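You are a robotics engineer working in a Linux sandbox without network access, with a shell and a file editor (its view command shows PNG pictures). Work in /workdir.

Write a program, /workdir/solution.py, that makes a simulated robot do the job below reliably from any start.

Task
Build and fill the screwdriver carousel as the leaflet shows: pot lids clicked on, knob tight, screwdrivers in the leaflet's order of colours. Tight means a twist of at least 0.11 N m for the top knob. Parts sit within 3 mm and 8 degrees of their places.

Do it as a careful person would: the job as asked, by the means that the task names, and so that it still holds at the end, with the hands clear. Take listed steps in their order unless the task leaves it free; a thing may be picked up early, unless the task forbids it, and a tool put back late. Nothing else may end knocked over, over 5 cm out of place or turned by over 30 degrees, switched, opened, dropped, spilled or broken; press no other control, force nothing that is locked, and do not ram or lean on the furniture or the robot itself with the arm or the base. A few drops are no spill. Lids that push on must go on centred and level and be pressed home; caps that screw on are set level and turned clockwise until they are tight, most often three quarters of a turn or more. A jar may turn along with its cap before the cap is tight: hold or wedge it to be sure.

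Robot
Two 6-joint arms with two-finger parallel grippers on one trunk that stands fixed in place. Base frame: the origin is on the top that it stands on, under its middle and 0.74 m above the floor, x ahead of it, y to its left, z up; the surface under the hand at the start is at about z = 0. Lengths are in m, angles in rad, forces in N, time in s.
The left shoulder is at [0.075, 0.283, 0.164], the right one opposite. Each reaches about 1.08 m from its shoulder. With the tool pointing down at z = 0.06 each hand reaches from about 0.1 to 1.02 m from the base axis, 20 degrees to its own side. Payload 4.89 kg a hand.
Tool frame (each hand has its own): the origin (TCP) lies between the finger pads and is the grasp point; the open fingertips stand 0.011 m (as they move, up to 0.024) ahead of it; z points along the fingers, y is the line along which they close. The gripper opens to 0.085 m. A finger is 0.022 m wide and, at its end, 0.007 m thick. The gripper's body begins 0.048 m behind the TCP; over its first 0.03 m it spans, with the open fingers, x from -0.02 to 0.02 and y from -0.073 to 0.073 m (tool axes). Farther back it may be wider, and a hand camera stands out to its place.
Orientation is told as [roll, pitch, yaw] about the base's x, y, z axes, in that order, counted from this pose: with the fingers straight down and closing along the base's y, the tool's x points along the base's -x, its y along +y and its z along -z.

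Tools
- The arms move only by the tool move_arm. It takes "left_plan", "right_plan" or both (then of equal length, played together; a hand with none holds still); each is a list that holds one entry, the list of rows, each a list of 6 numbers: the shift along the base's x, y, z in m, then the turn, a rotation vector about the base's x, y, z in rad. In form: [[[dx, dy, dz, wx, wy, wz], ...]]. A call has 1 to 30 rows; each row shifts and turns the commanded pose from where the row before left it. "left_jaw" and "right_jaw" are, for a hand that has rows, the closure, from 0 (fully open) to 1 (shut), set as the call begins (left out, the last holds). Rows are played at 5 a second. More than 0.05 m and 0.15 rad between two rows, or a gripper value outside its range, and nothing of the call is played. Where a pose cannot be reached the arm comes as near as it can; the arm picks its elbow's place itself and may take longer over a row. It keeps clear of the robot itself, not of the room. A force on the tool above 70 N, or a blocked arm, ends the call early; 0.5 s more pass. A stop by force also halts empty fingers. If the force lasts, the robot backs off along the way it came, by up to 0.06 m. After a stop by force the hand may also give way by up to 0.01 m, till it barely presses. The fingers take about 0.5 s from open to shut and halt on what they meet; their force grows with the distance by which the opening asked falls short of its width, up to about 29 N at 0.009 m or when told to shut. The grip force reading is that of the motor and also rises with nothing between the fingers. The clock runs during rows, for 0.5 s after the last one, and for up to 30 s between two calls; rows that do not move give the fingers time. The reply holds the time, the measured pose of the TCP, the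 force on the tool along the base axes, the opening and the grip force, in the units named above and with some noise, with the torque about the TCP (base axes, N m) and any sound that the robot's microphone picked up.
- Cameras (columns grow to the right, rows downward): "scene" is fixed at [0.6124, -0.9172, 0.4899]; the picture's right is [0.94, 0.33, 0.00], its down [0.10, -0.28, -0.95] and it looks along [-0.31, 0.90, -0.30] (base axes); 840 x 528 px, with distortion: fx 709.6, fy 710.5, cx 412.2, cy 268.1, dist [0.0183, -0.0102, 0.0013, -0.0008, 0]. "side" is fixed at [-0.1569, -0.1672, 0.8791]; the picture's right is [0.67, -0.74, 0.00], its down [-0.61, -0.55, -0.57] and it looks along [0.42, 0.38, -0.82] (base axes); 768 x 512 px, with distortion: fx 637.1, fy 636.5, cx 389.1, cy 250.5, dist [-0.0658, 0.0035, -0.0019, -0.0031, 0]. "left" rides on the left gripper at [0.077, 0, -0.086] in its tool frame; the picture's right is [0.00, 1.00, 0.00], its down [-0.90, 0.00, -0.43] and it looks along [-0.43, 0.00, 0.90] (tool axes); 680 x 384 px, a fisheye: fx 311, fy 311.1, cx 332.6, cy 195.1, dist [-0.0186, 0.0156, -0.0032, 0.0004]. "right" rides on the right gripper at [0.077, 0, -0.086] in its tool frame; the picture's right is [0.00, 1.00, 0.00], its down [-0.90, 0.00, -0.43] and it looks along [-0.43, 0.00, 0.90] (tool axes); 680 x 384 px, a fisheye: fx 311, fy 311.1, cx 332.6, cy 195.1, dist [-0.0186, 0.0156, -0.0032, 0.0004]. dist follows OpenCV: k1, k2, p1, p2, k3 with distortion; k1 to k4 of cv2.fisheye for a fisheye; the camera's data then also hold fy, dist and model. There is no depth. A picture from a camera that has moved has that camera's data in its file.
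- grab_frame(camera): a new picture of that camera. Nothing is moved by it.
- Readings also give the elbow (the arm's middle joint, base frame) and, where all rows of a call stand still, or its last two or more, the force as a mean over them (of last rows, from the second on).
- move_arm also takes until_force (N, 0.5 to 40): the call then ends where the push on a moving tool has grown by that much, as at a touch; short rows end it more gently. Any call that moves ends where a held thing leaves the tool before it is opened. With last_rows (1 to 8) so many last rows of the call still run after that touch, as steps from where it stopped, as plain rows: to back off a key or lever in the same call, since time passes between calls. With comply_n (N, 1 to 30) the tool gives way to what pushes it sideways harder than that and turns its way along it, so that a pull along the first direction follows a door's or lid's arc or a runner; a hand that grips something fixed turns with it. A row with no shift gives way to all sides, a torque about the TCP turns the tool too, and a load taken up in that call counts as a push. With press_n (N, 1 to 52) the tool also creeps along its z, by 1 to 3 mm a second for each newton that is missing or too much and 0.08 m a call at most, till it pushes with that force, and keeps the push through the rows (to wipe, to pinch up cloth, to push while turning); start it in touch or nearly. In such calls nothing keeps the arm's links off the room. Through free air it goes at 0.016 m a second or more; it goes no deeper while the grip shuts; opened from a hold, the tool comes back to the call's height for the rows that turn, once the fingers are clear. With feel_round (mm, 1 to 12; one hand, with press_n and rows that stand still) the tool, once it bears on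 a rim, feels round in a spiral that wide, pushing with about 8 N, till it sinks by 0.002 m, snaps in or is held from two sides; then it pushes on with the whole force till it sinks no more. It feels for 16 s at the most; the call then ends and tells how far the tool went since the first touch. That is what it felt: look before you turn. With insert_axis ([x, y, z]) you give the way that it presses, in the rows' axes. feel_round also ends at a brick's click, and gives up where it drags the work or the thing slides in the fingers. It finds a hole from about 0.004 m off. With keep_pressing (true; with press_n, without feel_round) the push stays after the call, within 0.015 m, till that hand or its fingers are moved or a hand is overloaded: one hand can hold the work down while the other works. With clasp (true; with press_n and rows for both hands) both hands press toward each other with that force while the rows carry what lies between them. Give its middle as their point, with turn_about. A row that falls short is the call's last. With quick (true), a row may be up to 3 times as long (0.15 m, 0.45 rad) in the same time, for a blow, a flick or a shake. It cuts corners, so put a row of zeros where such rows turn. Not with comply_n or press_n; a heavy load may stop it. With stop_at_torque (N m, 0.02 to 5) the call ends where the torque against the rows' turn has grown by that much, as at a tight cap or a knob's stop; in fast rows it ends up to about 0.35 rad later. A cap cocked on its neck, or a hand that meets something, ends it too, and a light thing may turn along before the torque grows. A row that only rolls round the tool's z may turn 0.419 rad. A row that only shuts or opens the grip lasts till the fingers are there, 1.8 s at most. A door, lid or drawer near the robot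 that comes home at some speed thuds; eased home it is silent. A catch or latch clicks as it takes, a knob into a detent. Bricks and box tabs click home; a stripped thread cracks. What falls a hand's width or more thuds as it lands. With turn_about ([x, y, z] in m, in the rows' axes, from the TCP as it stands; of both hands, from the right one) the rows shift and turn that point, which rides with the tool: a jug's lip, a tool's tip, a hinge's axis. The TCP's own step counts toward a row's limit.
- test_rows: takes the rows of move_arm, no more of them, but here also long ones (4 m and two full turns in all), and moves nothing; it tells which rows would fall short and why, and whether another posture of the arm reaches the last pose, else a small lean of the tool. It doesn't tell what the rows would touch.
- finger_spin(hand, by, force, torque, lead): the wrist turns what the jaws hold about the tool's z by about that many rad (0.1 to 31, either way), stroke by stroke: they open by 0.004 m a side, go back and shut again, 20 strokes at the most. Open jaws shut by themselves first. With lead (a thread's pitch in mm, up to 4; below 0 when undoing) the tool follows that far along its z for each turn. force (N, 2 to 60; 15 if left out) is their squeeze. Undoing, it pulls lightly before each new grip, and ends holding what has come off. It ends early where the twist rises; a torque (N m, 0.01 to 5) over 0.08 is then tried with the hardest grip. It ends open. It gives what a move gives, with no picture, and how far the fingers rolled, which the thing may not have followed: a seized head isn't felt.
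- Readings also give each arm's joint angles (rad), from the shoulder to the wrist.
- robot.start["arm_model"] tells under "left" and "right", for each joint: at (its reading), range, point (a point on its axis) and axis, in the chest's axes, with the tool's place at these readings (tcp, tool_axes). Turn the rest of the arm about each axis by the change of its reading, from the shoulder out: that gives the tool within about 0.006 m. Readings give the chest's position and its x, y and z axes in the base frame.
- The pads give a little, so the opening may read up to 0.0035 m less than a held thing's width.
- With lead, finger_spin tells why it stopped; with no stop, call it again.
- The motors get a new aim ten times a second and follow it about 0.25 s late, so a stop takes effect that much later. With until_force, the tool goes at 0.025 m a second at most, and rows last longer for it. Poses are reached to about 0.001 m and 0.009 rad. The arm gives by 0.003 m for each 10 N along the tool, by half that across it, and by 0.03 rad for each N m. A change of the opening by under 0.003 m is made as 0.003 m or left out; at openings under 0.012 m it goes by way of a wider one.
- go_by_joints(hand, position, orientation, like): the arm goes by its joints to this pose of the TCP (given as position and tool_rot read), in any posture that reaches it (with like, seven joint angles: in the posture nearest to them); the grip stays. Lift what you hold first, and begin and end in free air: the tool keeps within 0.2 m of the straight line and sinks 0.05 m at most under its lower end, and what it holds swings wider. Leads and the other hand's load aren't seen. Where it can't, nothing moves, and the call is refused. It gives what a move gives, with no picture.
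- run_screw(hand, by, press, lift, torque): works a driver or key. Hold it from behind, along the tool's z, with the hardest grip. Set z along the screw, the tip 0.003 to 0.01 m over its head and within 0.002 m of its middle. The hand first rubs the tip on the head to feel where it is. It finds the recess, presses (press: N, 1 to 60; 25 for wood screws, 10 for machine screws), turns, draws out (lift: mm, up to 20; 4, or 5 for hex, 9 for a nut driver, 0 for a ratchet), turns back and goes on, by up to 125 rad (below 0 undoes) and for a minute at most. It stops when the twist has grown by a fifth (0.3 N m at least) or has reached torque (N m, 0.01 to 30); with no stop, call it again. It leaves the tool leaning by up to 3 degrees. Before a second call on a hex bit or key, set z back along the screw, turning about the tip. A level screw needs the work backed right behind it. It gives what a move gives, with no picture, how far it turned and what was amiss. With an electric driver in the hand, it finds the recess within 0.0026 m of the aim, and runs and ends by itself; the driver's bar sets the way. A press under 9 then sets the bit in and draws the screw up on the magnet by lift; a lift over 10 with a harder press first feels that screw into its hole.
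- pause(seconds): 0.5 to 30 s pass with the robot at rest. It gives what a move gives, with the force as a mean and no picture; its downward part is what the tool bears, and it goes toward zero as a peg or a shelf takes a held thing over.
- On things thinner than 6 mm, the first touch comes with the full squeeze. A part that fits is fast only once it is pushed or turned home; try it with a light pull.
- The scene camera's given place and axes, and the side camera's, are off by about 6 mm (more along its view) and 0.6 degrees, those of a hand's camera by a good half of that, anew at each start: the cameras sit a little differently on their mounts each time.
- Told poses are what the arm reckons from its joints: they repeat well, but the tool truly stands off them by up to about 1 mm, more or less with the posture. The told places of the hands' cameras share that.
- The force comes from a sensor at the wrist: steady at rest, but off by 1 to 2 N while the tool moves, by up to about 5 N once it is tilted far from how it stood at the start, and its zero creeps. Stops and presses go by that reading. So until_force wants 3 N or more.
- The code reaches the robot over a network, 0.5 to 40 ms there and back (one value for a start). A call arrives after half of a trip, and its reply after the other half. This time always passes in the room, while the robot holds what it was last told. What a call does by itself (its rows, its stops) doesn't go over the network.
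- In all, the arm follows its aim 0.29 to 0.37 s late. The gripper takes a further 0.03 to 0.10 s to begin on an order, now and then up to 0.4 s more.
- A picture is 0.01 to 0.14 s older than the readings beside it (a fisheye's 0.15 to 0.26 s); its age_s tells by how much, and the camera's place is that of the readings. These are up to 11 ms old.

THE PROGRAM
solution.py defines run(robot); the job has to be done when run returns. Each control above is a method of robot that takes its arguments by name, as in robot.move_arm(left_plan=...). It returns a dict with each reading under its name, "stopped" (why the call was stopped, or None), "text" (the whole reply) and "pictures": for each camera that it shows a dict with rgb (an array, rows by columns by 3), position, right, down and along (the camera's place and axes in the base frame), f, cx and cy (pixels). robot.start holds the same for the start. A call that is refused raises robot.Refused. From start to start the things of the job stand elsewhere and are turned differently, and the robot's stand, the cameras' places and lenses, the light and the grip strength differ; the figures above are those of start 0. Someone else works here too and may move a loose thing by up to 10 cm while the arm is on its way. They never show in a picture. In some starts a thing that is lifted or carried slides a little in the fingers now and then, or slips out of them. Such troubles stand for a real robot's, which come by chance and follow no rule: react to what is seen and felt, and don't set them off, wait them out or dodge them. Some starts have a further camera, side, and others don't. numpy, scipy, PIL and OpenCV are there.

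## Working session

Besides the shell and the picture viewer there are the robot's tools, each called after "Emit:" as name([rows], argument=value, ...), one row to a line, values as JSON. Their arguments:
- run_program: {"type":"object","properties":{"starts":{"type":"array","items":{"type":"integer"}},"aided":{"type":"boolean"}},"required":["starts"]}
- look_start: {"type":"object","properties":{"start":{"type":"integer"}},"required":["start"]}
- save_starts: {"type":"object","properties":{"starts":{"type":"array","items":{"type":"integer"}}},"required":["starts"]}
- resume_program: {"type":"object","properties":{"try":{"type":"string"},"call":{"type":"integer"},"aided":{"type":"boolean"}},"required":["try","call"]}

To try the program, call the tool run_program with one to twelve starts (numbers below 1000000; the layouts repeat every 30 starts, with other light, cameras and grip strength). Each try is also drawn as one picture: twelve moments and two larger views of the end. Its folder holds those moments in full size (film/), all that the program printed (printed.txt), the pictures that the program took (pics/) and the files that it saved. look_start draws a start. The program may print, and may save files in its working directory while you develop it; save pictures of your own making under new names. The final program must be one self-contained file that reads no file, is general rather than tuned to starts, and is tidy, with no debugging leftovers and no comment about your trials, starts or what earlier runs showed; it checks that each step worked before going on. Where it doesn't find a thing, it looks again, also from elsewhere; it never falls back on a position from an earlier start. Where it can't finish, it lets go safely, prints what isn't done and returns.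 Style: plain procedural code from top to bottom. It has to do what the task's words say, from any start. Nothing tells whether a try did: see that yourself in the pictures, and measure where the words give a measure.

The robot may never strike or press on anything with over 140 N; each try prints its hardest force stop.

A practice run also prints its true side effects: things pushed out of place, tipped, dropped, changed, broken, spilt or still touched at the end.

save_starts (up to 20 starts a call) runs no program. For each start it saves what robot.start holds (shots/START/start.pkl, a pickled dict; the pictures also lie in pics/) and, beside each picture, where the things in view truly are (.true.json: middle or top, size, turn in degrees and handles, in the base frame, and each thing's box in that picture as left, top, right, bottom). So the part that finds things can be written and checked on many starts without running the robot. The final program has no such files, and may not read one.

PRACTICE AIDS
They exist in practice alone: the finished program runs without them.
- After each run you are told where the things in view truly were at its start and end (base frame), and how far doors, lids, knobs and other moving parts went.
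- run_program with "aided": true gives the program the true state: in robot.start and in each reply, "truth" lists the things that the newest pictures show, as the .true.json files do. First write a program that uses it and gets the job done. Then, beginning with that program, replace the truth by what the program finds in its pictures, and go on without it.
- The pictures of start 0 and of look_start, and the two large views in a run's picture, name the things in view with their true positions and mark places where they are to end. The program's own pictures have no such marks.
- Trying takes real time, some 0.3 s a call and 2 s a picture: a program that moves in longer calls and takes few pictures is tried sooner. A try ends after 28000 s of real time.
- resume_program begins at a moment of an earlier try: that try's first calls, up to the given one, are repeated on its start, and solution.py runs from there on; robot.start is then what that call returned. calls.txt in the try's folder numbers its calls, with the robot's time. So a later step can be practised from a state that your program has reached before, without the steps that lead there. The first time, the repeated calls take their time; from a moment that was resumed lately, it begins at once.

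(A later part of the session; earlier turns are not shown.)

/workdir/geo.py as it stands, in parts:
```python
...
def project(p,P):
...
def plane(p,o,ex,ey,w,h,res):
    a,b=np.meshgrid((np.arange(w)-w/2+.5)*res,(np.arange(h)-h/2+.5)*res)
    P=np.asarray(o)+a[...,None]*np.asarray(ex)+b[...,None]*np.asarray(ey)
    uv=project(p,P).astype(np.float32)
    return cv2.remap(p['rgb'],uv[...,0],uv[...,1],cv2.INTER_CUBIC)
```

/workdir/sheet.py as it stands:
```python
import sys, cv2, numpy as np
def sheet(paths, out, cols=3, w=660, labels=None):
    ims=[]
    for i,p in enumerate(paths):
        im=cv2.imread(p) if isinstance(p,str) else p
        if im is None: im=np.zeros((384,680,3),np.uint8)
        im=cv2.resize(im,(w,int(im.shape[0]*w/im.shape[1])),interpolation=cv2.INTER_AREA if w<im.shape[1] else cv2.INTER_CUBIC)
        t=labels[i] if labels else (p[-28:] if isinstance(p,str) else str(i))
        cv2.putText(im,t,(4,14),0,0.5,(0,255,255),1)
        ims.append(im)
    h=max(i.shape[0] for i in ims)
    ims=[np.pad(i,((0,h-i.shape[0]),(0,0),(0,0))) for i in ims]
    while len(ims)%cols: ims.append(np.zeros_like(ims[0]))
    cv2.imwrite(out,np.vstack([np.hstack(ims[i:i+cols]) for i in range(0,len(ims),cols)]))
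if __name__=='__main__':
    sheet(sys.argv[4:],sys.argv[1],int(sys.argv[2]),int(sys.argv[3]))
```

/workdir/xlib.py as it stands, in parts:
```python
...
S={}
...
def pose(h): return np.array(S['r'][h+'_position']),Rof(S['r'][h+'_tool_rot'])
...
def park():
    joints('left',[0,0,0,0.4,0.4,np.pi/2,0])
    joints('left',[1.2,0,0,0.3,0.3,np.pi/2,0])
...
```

View /workdir/v/a.png

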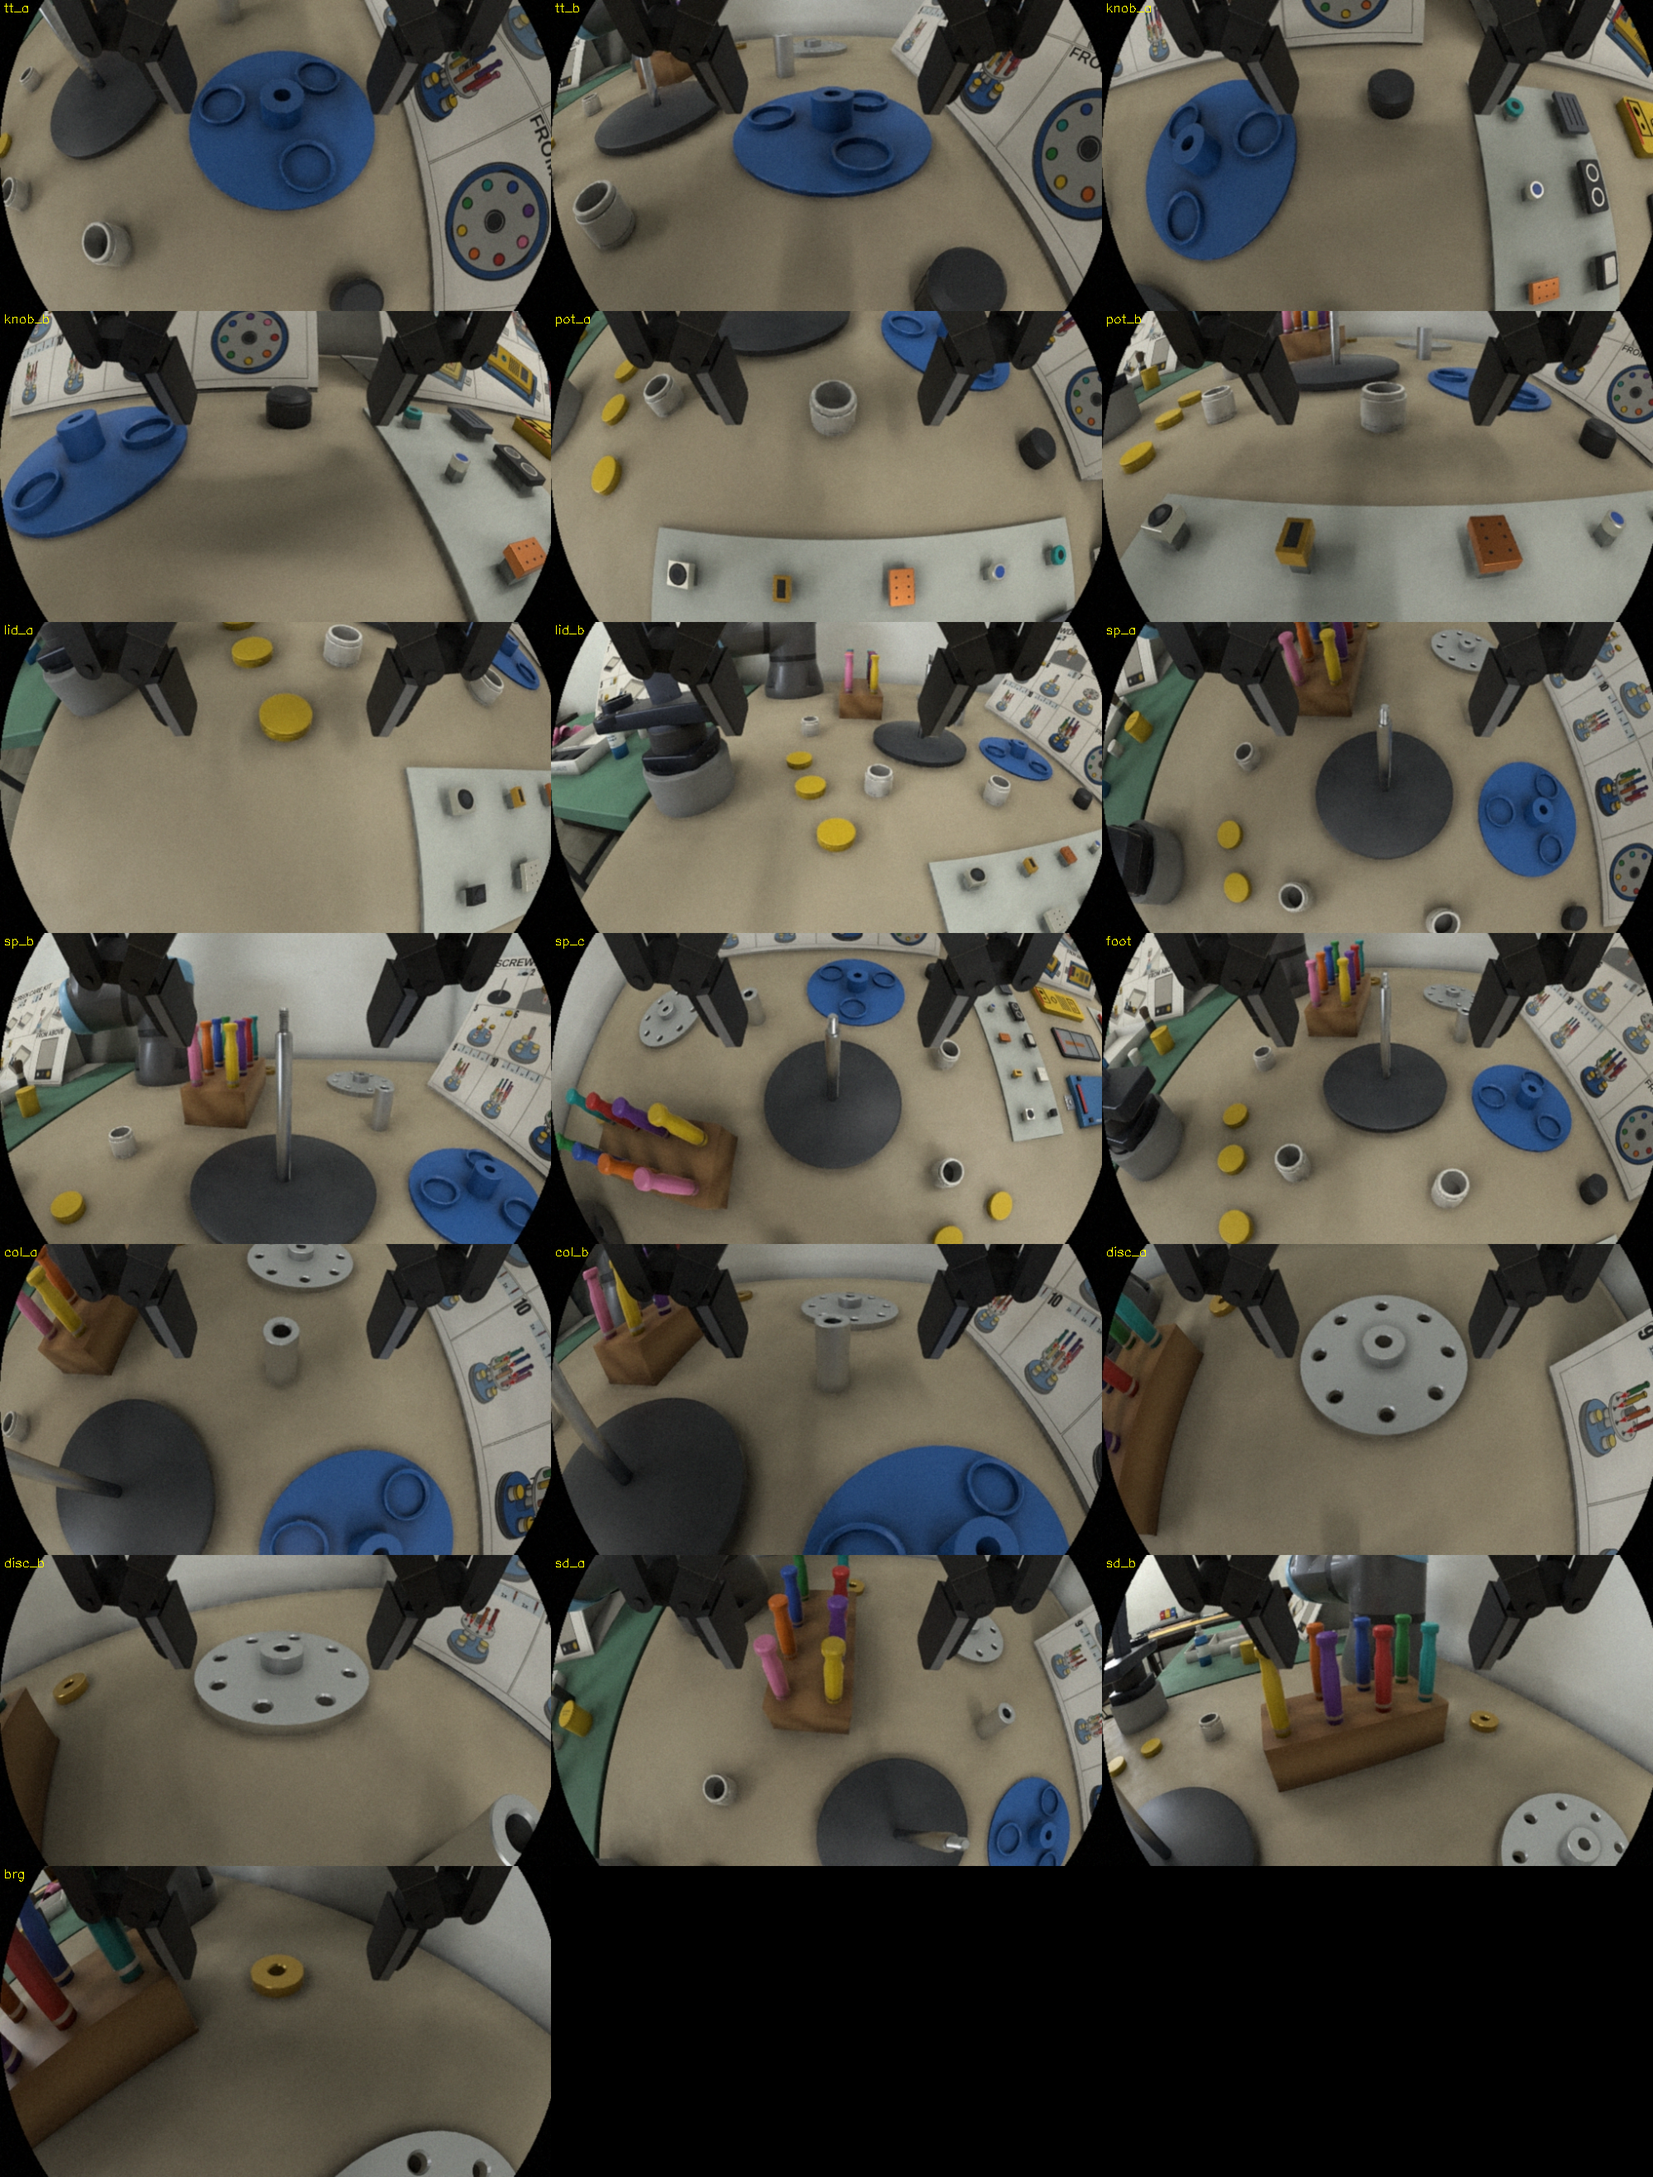

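```bash
cd /workdir; python3 - <<'E'
from geo import *
from sheet import sheet
d='runs/004_start0/'
L=[('tt_b',[0.45,0.08,0.02],60),('tt_a',[0.45,0.08,0.02],60),('knob_b',[0.49,-0.04,0.01],45),('knob_a',[0.49,-0.04,0.01],45),('pot_a',[0.338,-0.02,0.012],45),('pot_b',[0.338,-0.02,0.012],45),('lid_a',[0.16,-0.065,0.005],45),('lid_b',[0.16,-0.065,0.005],45),('sp_b',[0.284,0.112,0.122],45),('sp_a',[0.284,0.112,0.122],45),('col_b',[0.395,0.209,0.028],55),('disc_b',[0.416,0.356,0.005],75),('sd_b',[0.232,0.29,0.075],75),('brg',[0.257,0.428,0.005],45),('sd_a',[0.229,0.227,0.09],55),('sp_b',[0.284,0.112,0.0],60)]
ims=[]
for n,P,h in L:
    p=pickle.load(open(d+n+'.pkl','rb')); u,v=project(p,P).astype(int)
    im=np.pad(p['rgb'],((99,99),(99,99),(0,0)))[v+99-h:v+99+h,u+99-h:u+99+h][::-1,::-1,::-1]
    ims.append(np.clip(im*1.35,0,255).astype(np.uint8))
sheet(ims,'v/a.png',4,450,labels=[l[0] for l in L])
E
```

```text
(no output)
```

View /workdir/v/a.png

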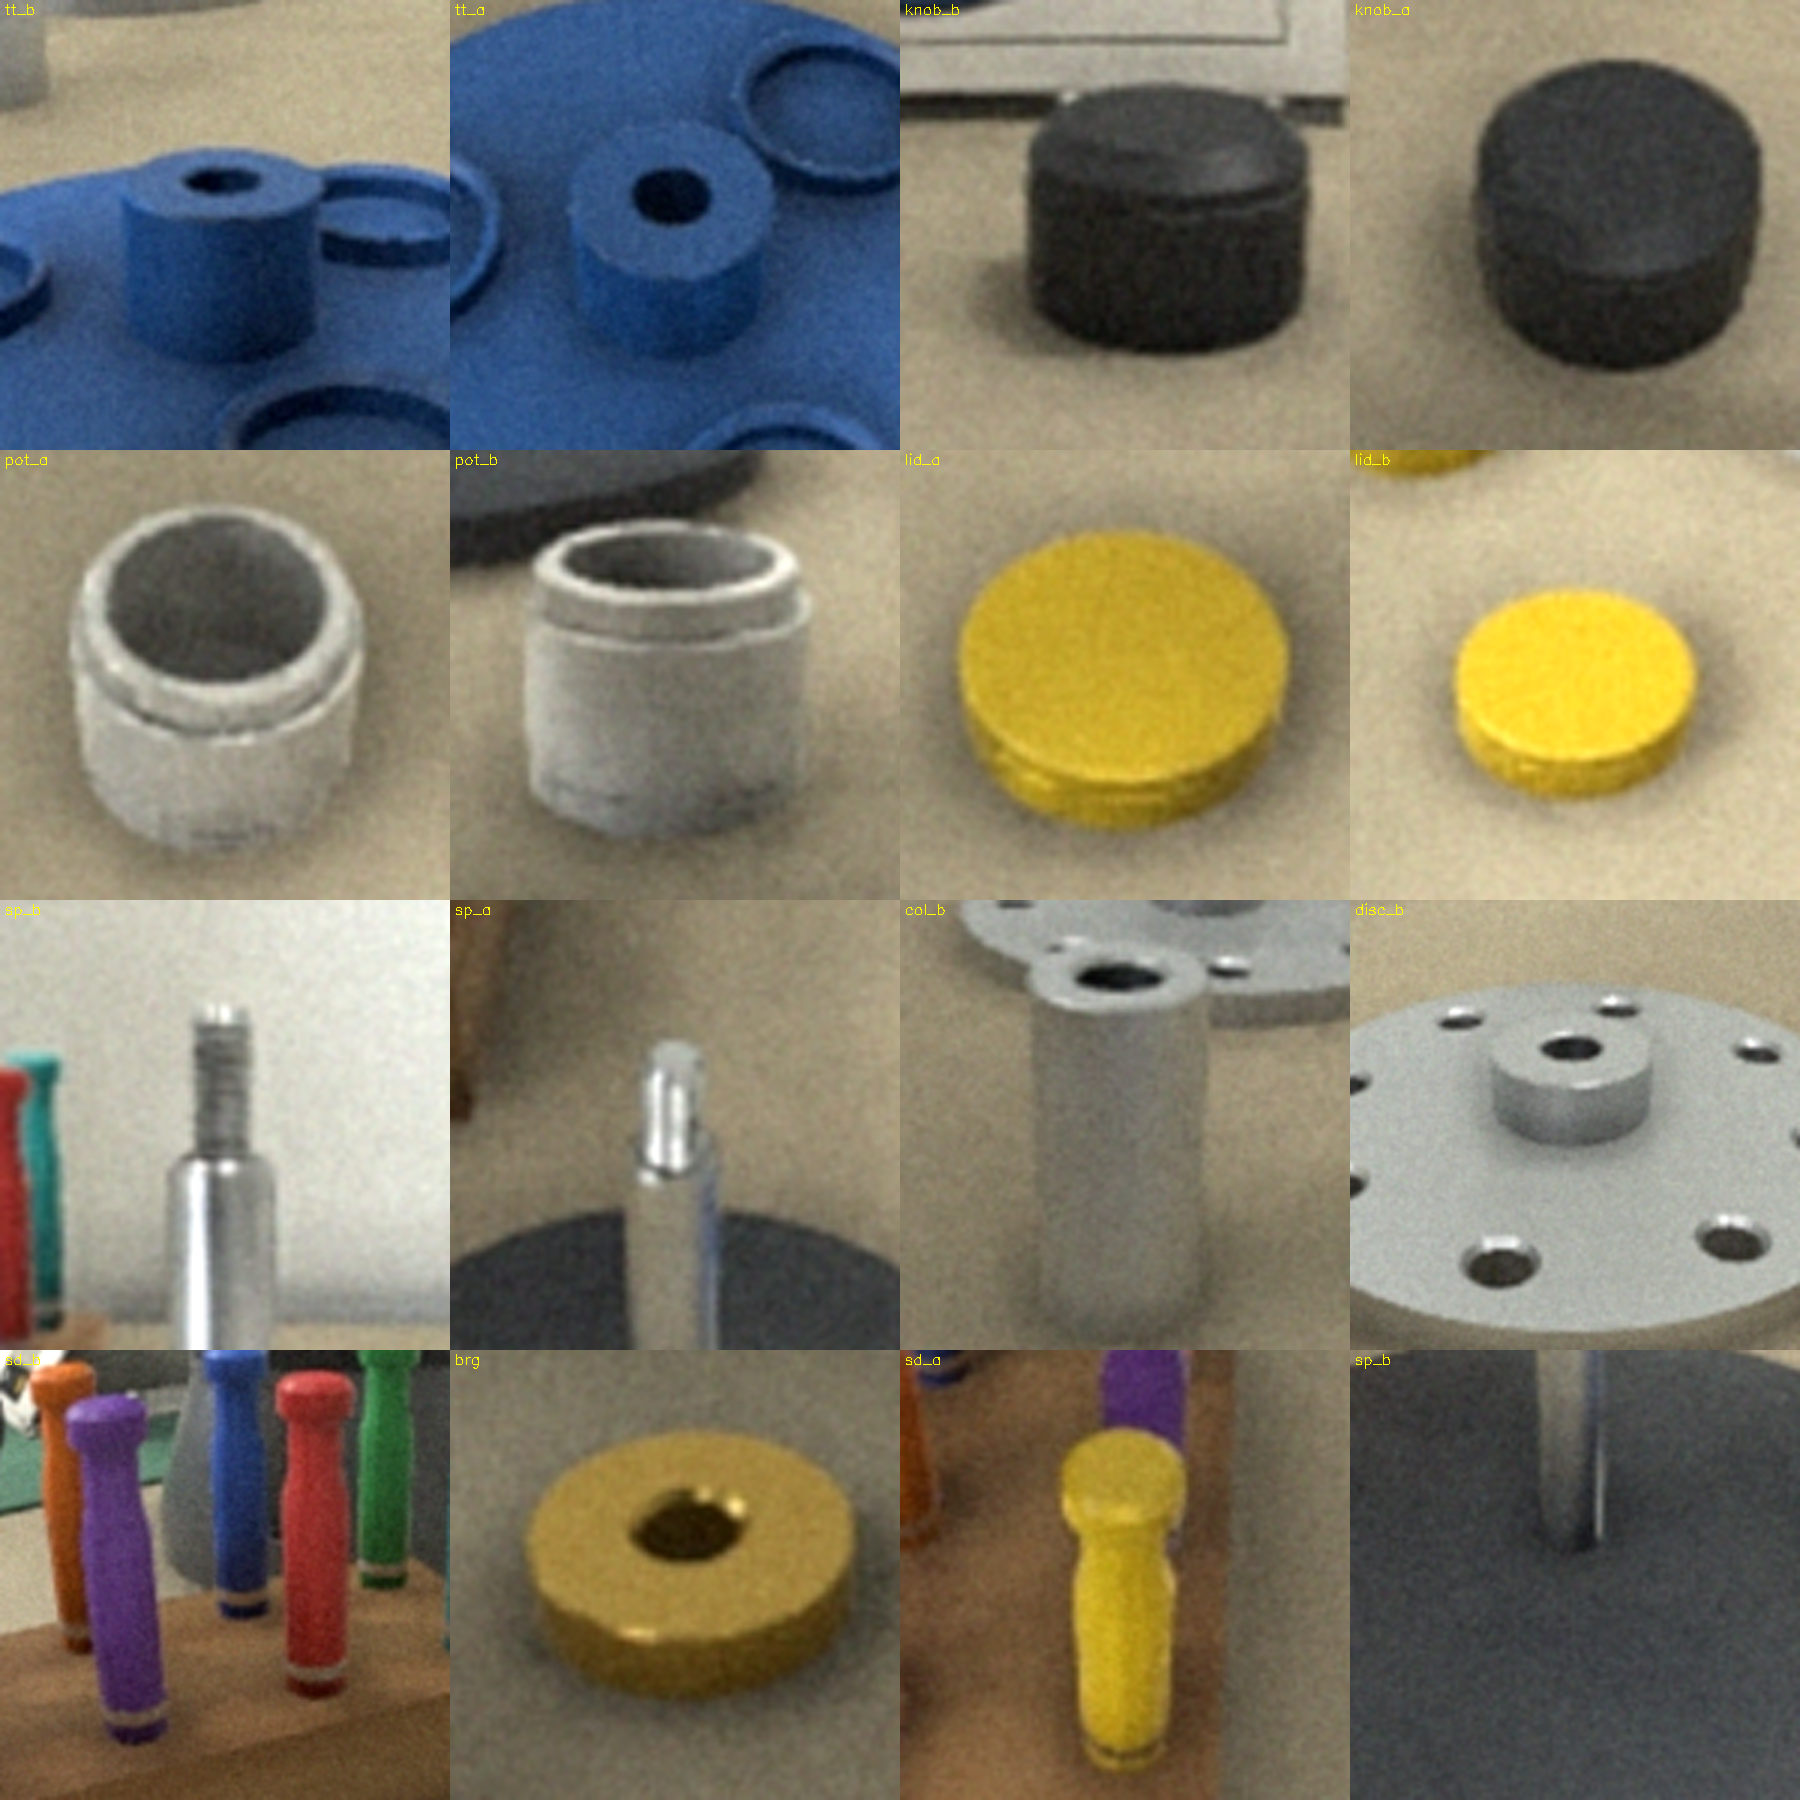

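```bash
cd /workdir; cat > fit0.py <<'E'
from geo import *
from scipy.spatial.transform import Rotation as Rot
from scipy.optimize import least_squares
from scipy.ndimage import map_coordinates
np.set_printoptions(precision=2,suppress=True,linewidth=160)
def corrected(p,c):
    A=np.array([p['right'],p['down'],p['along']]); U,_,V=np.linalg.svd(A); A=U@V
    B=Rot.from_rotvec(c[3:6]).as_matrix().T@A
    return dict(p,position=p['position']+c[:3]@A,right=B[0],down=B[1],along=B[2])
def feats(p):
    if 'F' not in p:
        im=cv2.GaussianBlur(p['rgb'].astype(np.float32),(0,0),0.8)
        r,g,b=im[...,0],im[...,1],im[...,2]
        p['F']={'blue':b-r,'yellow':(r+g)/2-b,'dark':-im.mean(2),'light':im.mean(2)}
    return p['F']
def ring(p,c,r,z,side,n=72):
    a=np.arange(n)*2*np.pi/n; d=np.c_[np.cos(a),np.sin(a),0*a]
    P=np.array([c[0],c[1],z])+r*d
    v=p['position']-P; f=(v*d).sum(1)/np.linalg.norm(v,axis=1)
    k={'all':f>-9,'far':f<0.0,'near':f>0.0}[side]
    return d[k]
def measure(p,P,d,feat,search):
    uv=project(p,P); t=project(p,P+1e-4*np.cross([0,0,1],d))-uv
    n=np.c_[t[:,1],-t[:,0]]; n/=np.linalg.norm(n,axis=1)[:,None]
    n*=np.sign(((project(p,P+1e-4*d)-uv)*n).sum(1))[:,None]
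    s=np.arange(-search-1,search+1.01,0.5)
    q=uv[:,None]+s[None,:,None]*n[:,None]
    pr=map_coordinates(feats(p)[feat],[q[...,1],q[...,0]],order=1,mode='nearest')
    g=pr[:,:-2]-pr[:,2:]; k=np.clip(g.argmax(1),1,g.shape[1]-2); i=np.arange(len(k))
    a,b,c=g[i,k-1],g[i,k],g[i,k+1]
    off=s[k+1]+0.5*np.clip(0.5*(a-c)/(a-2*b+c-1e-9),-1,1)
    ok=(b>6)&(b>=a)&(b>=c)&(uv[:,0]>40)&(uv[:,0]<630)&(uv[:,1]>5)&(uv[:,1]<378)&~((uv[:,1]>225)&(np.abs(uv[:,0]-335)>95))
    return ok,uv+off[:,None]*n,n
E
cat > cal0.py <<'E'
from fit0 import *
d='runs/004_start0/'
names='tt_a tt_b knob_a knob_b pot_a pot_b lid_a lid_b sp_a sp_b sp_c foot col_a col_b disc_a disc_b sd_a brg'.split()
pics=[pickle.load(open(d+n+'.pkl','rb')) for n in names]
# name: centre, rings(r,z,side,feat)
M={'tt':([.45,.08],[(.068,.004,'far','blue'),(.068,0,'near','blue'),(.0055,.026,'all','dark')]),
   'foot':([.284,.112],[(.07,.008,'far','dark'),(.07,0,'near','dark')]),
   'pot':([.338,-.02],[(.01,.024,'all','dark')]),'pot2':([.204,.001],[(.01,.024,'all','dark')]),
   'col':([.395,.209],[(.0055,.049,'all','dark'),(.011,.049,'all','light')]),
   'disc':([.416,.356],[(.058,.008,'all','light'),(.0055,.02,'all','dark')]),
   'brg':([.257,.428],[(.017,.009,'far','yellow'),(.017,0,'near','yellow'),(.0055,.009,'all','dark')]),
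   'lid':([.1595,-.066],[(.0155,.008,'far','yellow'),(.0155,0,'near','yellow')]),
   'knob':([.492,-.044],[(.016,.018,'far','dark'),(.016,0,'near','dark')])}
x=[0.]*6; idx={}
for k,(c,rs) in M.items():
    idx[k]=len(x); x+=c
    for r in rs: x+=[r[0],r[1]]
x=np.array(x); x0=x.copy()
for it,(search,full) in enumerate([(12,0),(8,0),(5,0),(4,1),(3,1),(2,1),(2,1)]):
    obs=[]
    for j,p in enumerate(pics):
        feats(p); q=corrected(p,x[:6])
        for k,(c,rs) in M.items():
            i=idx[k]
            if np.linalg.norm(q['position']-np.r_[x[i:i+2],0])>0.3 or (it<2 and k not in('tt','foot')): continue
            for m,r in enumerate(rs):
                rr,z=x[i+2+2*m:i+4+2*m]
                dd=ring(q,x[i:i+2],rr,z,r[2],72 if rr>.03 else 24)
                if not len(dd): continue
                ok,uv,n=measure(q,np.r_[x[i:i+2],z]+rr*dd,dd,r[3],search)
                if ok.sum()>5: obs.append((j,i,m,dd[ok],uv[ok],n[ok],k))
    def res(x,parts=False):
        Q=[corrected(p,x[:6]) for p in pics]
        o=[((project(Q[j],np.r_[x[i:i+2],x[i+3+2*m]]+x[i+2+2*m]*dd)-uv)*n).sum(1) for j,i,m,dd,uv,n,k in obs]
        if parts: return o
        w=np.ones(len(x))*(100 if full else 1e4); w[:6]=10
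        for i in idx.values(): w[i:i+2]=10
        return np.r_[np.concatenate(o),(x-x0)*w]
    x=least_squares(res,x,loss='cauchy',f_scale=max(0.4,search/6),x_scale=1e-3,max_nfev=12).x
    print(it,np.median(np.abs(res(x))),x[:3]*1e3,np.degrees(x[3:6]))
for k,(c,rs) in M.items(): print(k,x[idx[k]:idx[k]+2+2*len(rs)]*1e3)
o=res(x,True)
for j,n in enumerate(names): print(n,[(b[6],b[2],round(float(np.median(np.abs(a))),2)) for a,b in zip(o,obs) if b[0]==j])
np.save('cal0.npy',x[:6])
E
time python3 cal0.py
```

```text
0 0.2803933590989636 [-0.18  1.83  5.2 ] [ 0.06  0.16 -0.16]
1 0.18743118562992953 [-0.28  2.01  5.1 ] [ 0.06  0.2  -0.16]
2 0.2501695306665228 [-0.12  1.6   5.27] [ 0.    0.15 -0.16]
3 0.20868083661683695 [-0.15  1.82  5.08] [ 0.01  0.16 -0.17]
4 0.20612248712675757 [-0.16  1.81  5.12] [ 0.02  0.16 -0.16]
5 0.1909414508970069 [-0.18  1.82  5.11] [ 0.02  0.16 -0.16]
6 0.19581835921122984 [-0.19  1.82  5.11] [ 0.02  0.17 -0.16]
tt [449.45  79.93  67.72   4.85  67.43   1.25   5.22  26.94]
foot [284.01 111.59  69.9   11.06  69.78   3.72]
pot [337.11 -20.67  10.27  24.81]
pot2 [203.69   0.84  10.1   24.84]
col [394.72 208.44   5.18  49.11  10.84  49.55]
disc [415.4  355.72  57.94   9.43   5.21  20.95]
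brg [255.66 431.79  16.97   8.84  17.51   0.75   5.32   8.16]
lid [160.06 -65.89  15.28   9.71  15.33   2.26]
knob [491.76 -44.49  13.92  18.05  13.75   1.45]
tt_a [('tt', 0, 0.11), ('tt', 1, 0.26), ('tt', 2, 0.32), ('foot', 0, 0.09), ('foot', 1, 0.34), ('pot', 0, 0.07), ('knob', 0, 0.1)]
tt_b [('tt', 0, 0.14), ('tt', 1, 0.23), ('tt', 2, 0.25), ('foot', 0, 0.11), ('foot', 1, 0.61), ('pot', 0, 0.63), ('col', 0, 1.89), ('col', 1, 0.37), ('knob', 0, 0.03)]
knob_a [('tt', 0, 0.22), ('tt', 1, 0.33), ('tt', 2, 0.14), ('knob', 0, 0.16), ('knob', 1, 0.21)]
knob_b [('tt', 1, 0.15), ('knob', 1, 0.34)]
pot_a [('tt', 1, 0.6), ('foot', 1, 0.18), ('pot', 0, 0.12), ('lid', 0, 0.12), ('lid', 1, 0.21), ('knob', 0, 0.37), ('knob', 1, 0.24)]
pot_b [('tt', 0, 1.17), ('tt', 1, 0.62), ('foot', 0, 0.52), ('foot', 1, 1.18), ('pot', 0, 0.58), ('lid', 1, 0.99)]
lid_a [('pot2', 0, 0.31), ('lid', 0, 0.3), ('lid', 1, 0.19)]
lid_b [('pot2', 0, 0.24), ('lid', 0, 0.25), ('lid', 1, 0.14)]
sp_a [('foot', 0, 0.12), ('foot', 1, 0.23), ('pot', 0, 0.12), ('pot2', 0, 0.09)]
sp_b [('tt', 0, 0.15), ('tt', 1, 0.49), ('tt', 2, 0.1), ('foot', 0, 0.17)]
sp_c [('foot', 0, 0.13), ('foot', 1, 0.15), ('pot2', 0, 0.04)]
foot [('foot', 0, 0.1), ('foot', 1, 0.2), ('pot', 0, 0.12), ('pot2', 0, 0.08), ('lid', 0, 0.24), ('knob', 0, 0.21), ('knob', 1, 0.15)]
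col_a [('tt', 0, 0.1), ('tt', 2, 0.87), ('foot', 0, 0.35), ('col', 0, 0.21), ('col', 1, 0.52), ('disc', 0, 0.22)]
col_b [('tt', 0, 0.14), ('tt', 2, 0.65), ('foot', 0, 0.15), ('col', 0, 0.26), ('col', 1, 0.23)]
disc_a [('disc', 0, 0.12), ('disc', 1, 0.25)]
disc_b [('col', 0, 0.7), ('disc', 0, 0.24), ('disc', 1, 0.32), ('brg', 1, 0.31), ('brg', 2, 0.39)]
sd_a [('foot', 0, 0.13), ('col', 0, 0.28), ('col', 1, 0.18)]
brg [('disc', 0, 1.08), ('brg', 0, 0.31), ('brg', 2, 0.23)]
real	0m10.670s
user	0m15.972s
sys	0m0.214s
```

```bash
cd /workdir; cat > m1.py <<'E'
from fit0 import *
from sheet import sheet
c=np.load('cal0.npy'); d='runs/004_start0/'
L=lambda n: corrected(pickle.load(open(d+n+'.pkl','rb')),c)
def grid(p,o,ex,ey,size,step,N=660):
    res=size/N
    im=np.clip(plane(p,o,ex,ey,N,N,res)[:,:,::-1]*1.4,0,255).astype(np.uint8).copy()
    for k in range(-20,21):
        u=int(N/2+k*step/res)
        for m in range(-20,21):
            v=int(N/2+m*step/res); cv2.circle(im,(u,v),2 if k==0 or m==0 else 1,(0,0,255),-1)
    return im
def side(p,o,size,step):
    v=np.array(o)-p['position']; v[2]=0; v/=np.linalg.norm(v)
    return grid(p,o,np.cross(v,[0,0,1]),[0,0,-1],size,step)
z0=0.0009
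if __name__=='__main__':
  ims=[grid(L('tt_a'),[.44945,.0799,z0+0.008],[1,0,0],[0,-1,0],0.15,0.01),
  grid(L('disc_a'),[.4154,.3557,z0+0.008],[1,0,0],[0,-1,0],0.13,0.01),
  side(L('sp_b'),[.284,.1116,z0+0.12],0.04,0.005),
  side(L('sd_b'),[.2355,.3107,z0+0.08],0.11,0.01),
  side(L('pot_b'),[.3371,-.0207,z0+0.01],0.05,0.005),
  side(L('knob_b'),[.4918,-.0445,z0+0.01],0.05,0.005),
  side(L('tt_b'),[.44945,.0799,z0+0.01],0.06,0.005),
  side(L('disc_b'),[.4154,.3557,z0+0.01],0.06,0.005),
  grid(L('lid_b'),[0,0,0.1],[1,0,0],[0,0,-1],0.3,0.02)]
  sheet(ims,'v/a.png',3,660)
E
python3 m1.py
```

```text
(no output)
```

View /workdir/v/a.png

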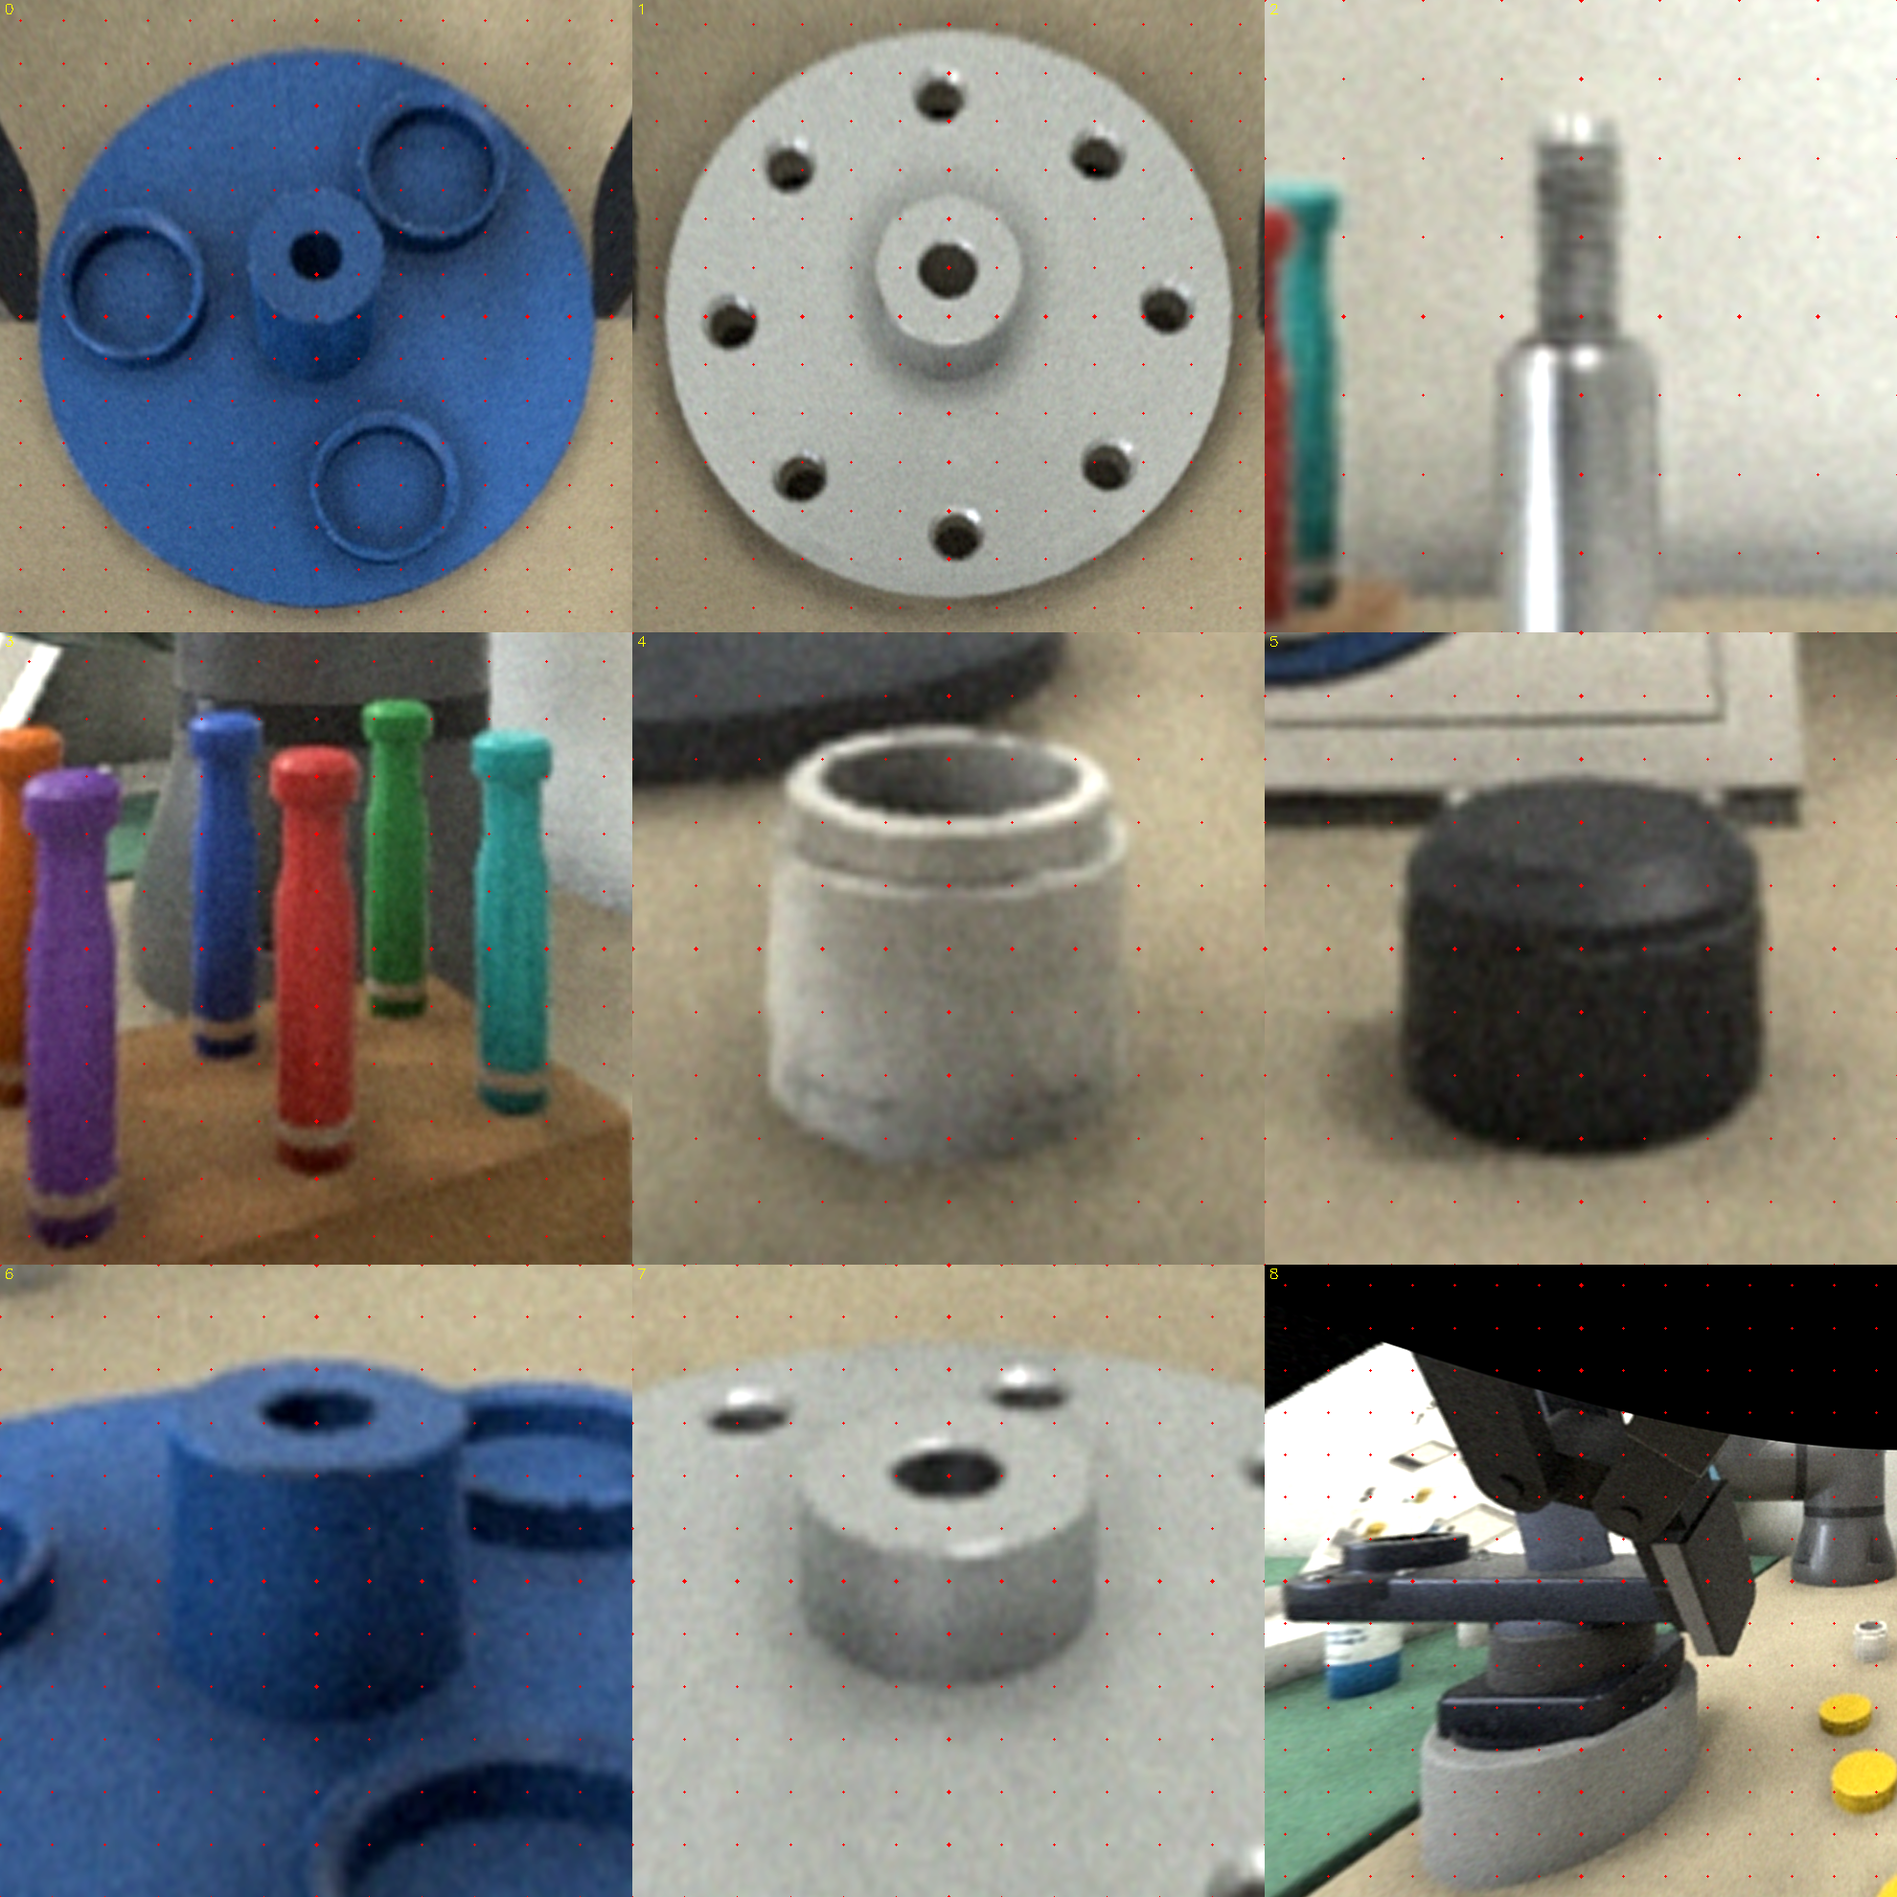

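```bash
cd /workdir; cat xlib.py > solution.py; cat >> solution.py <<'E'
def run(robot):
    S['robot']=robot; S['r']=robot.start
    park()
    c=pose('right')[0]; Rc=pose('right')[1]
    def mv(rows,tag,**kw):
        nonlocal c
        rows=[list(map(float,r))+[0]*(6-len(r)) for r in rows]
        S['r']=robot.move_arm(right_plan=[rows],**kw); c=c+np.array(rows)[:,:3].sum(0)
        p,R=pose('right')
        print(tag,'t',S['r']['t'],np.round((p-c)*1e3,1),np.round(Rot.from_matrix(R@Rc.T).as_rotvec()*1e3),S['r']['stopped'])
    for k in range(4):
        mv([[0.004,0,0]],'out'); mv([[-0.004,0,0]],'back')
    for k in range(4):
        mv([[0.004,0,0],[-0.004,0,0],[0,0,0]],'wig')
    for k in range(10):
        mv([[0,0,0.004],[0.0001,0,-0.004],[0,0,0]],'wigz+0.1x')
    for k in range(8):
        mv([[0,0,-0.002]]*5,'down')
    for k in range(8):
        mv([[0,0,0.002]]*5,'up-uf',until_force=5)
    for k in range(8):
        mv([[0.0002,0,0]],'creep')
    for k in range(4):
        mv([[0,0,0.003]],'comply',comply_n=3)
    print(robot.test_rows(right_plan=[[[0,0.4,0,0,0,0],[0,0.2,0,0,0,0]]]))
    print(robot.pause(seconds=0.5))
E
```

```text
(no output)
```

Emit:
run_program(starts=[1])

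```text
start 1: the program ran to its end; ended at 74 s after 54 calls; force stops 0; side effects: none; picture: runs/005_start1/film.png
truly, at the start (base frame, m): carousel foot middle [0.286, 0.101, 0.066], turned -91.0 degrees; thrust bearing middle [0.367, 0.23, 0.005], turned 111.0 degrees; lower turntable middle [0.454, 0.075, 0.013], turned -87.0 degrees; screw pot middle [0.212, -0.026, 0.012], turned 174.0 degrees; screw pot middle [0.507, -0.046, 0.012], turned 22.0 degrees; screw pot middle [0.157, -0.033, 0.012], turned 151.0 degrees; column middle [0.332, -0.018, 0.025], turned 109.0 degrees; holder disc middle [0.462, 0.405, 0.01], turned 176.0 degrees; red screwdriver middle [0.282, 0.311, 0.06], turned -92.0 degrees; orange screwdriver middle [0.236, 0.271, 0.06], turned -92.0 degrees; yellow screwdriver middle [0.278, 0.227, 0.06], turned -92.0 degrees; green screwdriver middle [0.239, 0.355, 0.06], turned -92.0 degrees; teal screwdriver middle [0.283, 0.353, 0.06], turned -92.0 degrees; blue screwdriver middle [0.238, 0.313, 0.06], turned -92.0 degrees; purple screwdriver middle [0.28, 0.269, 0.06], turned -92.0 degrees; pink screwdriver middle [0.234, 0.229, 0.06], turned -92.0 degrees
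truly, at the end (base frame, m): carousel foot middle [0.286, 0.101, 0.066], turned -91.0 degrees; thrust bearing middle [0.367, 0.23, 0.005], turned 111.0 degrees; lower turntable middle [0.454, 0.075, 0.013], turned -87.0 degrees; screw pot middle [0.212, -0.026, 0.012], turned 174.0 degrees; screw pot middle [0.507, -0.046, 0.012], turned 22.0 degrees; screw pot middle [0.157, -0.033, 0.012], turned 151.0 degrees; column middle [0.332, -0.018, 0.025], turned 109.0 degrees; holder disc middle [0.462, 0.405, 0.01], turned 176.0 degrees; red screwdriver middle [0.282, 0.311, 0.06], turned -92.0 degrees; orange screwdriver middle [0.236, 0.271, 0.06], turned -92.0 degrees; yellow screwdriver middle [0.278, 0.227, 0.06], turned -92.0 degrees; green screwdriver middle [0.239, 0.355, 0.06], turned -92.0 degrees; teal screwdriver middle [0.283, 0.353, 0.06], turned -92.0 degrees; blue screwdriver middle [0.238, 0.313, 0.06], turned -92.0 degrees; purple screwdriver middle [0.28, 0.269, 0.06], turned -92.0 degrees; pink screwdriver middle [0.234, 0.229, 0.06], turned -92.0 degrees
 [0. 0. 0.] None
creep t 66.4 [ 0.3 -0.2  0.1] [0. 0. 0.] None
creep t 67.2 [ 0.1 -0.2  0.2] [0. 0. 0.] None
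creep t 68.1 [-0.1 -0.2  0.2] [0. 0. 0.] None
creep t 69.0 [-0.3 -0.2  0.2] [0. 0. 0.] None
creep t 69.9 [-0.5 -0.2  0.2] [0. 0. 0.] None
comply t 70.7 [-0.5 -0.5  0.1] [0. 0. 0.] None
comply t 71.6 [-0.7 -0.2  0. ] [0. 0. 0.] None
comply t 72.5 [0.  0.6 0.3] [0. 0. 0.] None
comply t 73.3 [-0.1  0.6  0.1] [0. 0. 0.] None
{'stopped': None, 'text': 'right hand would fall short: row 1, 2 (row 1: joint 3 at its end (1 is at the shoulder); short by 0.139 m and 0.0 rad; no clear posture reaches the last pose from here)', 'right hand would fall short': 'row 1, 2 (row 1: joint 3 at its end (1 is at the shoulder); short by 0.139 m and 0.0 rad; no clear posture reaches the last pose from here)', 'pictures': {}}
{'stopped': None, 'text': 't: 74.4\nleft_position: [0.0128, 0.1705, 0.7217]\nleft_tool_rot: [0.005, 0.0, -1.197]\nleft_contact_force: [0.3, -0.2, 0.3]\nleft_mean force: [0.26, -0.09, 0.38]\nleft_wrist_torque: [0.04, 0.05, 0.01]\nleft_width: 0.0852\nleft_grip_force: 0.0\nleft_joint angles: [1.208, 0.005, 0.0, 0.291, 0.295, 1.576, 0.01]\nleft_elbow: [0.0541, 0.4151, 0.5891]\nright_position: [0.4737, 0.056, 0.2836]\nright_tool_rot: [-0.001, 0.0, 0.0]\nright_contact_force: [0.4, 0.2, -0.1]\nright_mean force: [0.21, 0.05, -0.26]\nright_wrist_torque: [-0.02, 0.07, 0.0]\nright_width: 0.0852\nright_grip_force: 0.1\nright_joint angles: [0.641, 0.302, 0.0, 1.381, 1.684, 1.571, 0.642]\nright_elbow: [0.157, -0.3391, 0.57]\nchest position: [0.0001, 0.0, 0.164]\nchest axes: [[1.0, 0.0, 0.0], [0.0, 1.0, 0.0], [0.0, 0.0, 1.0]]', 't': 74.4, 'left_position': [0.0128, 0.1705, 0.7217], 'left_tool_rot': [0.005, 0.0, -1.197], 'left_contact_force': [0.3, -0.2, 0.3], 'left_mean force': [0.26, -0.09, 0.38], 'left_wrist_torque': [0.04, 0.05, 0.01], 'left_width': 0.0852, 'left_grip_force': 0.0, 'left_joint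 angles': [1.208, 0.005, 0.0, 0.291, 0.295, 1.576, 0.01], 'left_elbow': [0.0541, 0.4151, 0.5891], 'right_position': [0.4737, 0.056, 0.2836], 'right_tool_rot': [-0.001, 0.0, 0.0], 'right_contact_force': [0.4, 0.2, -0.1], 'right_mean force': [0.21, 0.05, -0.26], 'right_wrist_torque': [-0.02, 0.07, 0.0], 'right_width': 0.0852, 'right_grip_force': 0.1, 'right_joint angles': [0.641, 0.302, 0.0, 1.381, 1.684, 1.571, 0.642], 'right_elbow': [0.157, -0.3391, 0.57], 'chest position': [0.0001, 0.0, 0.164], 'chest axes': [[1.0, 0.0, 0.0], [0.0, 1.0, 0.0], [0.0, 0.0, 1.0]], 'pictures': {}}
```

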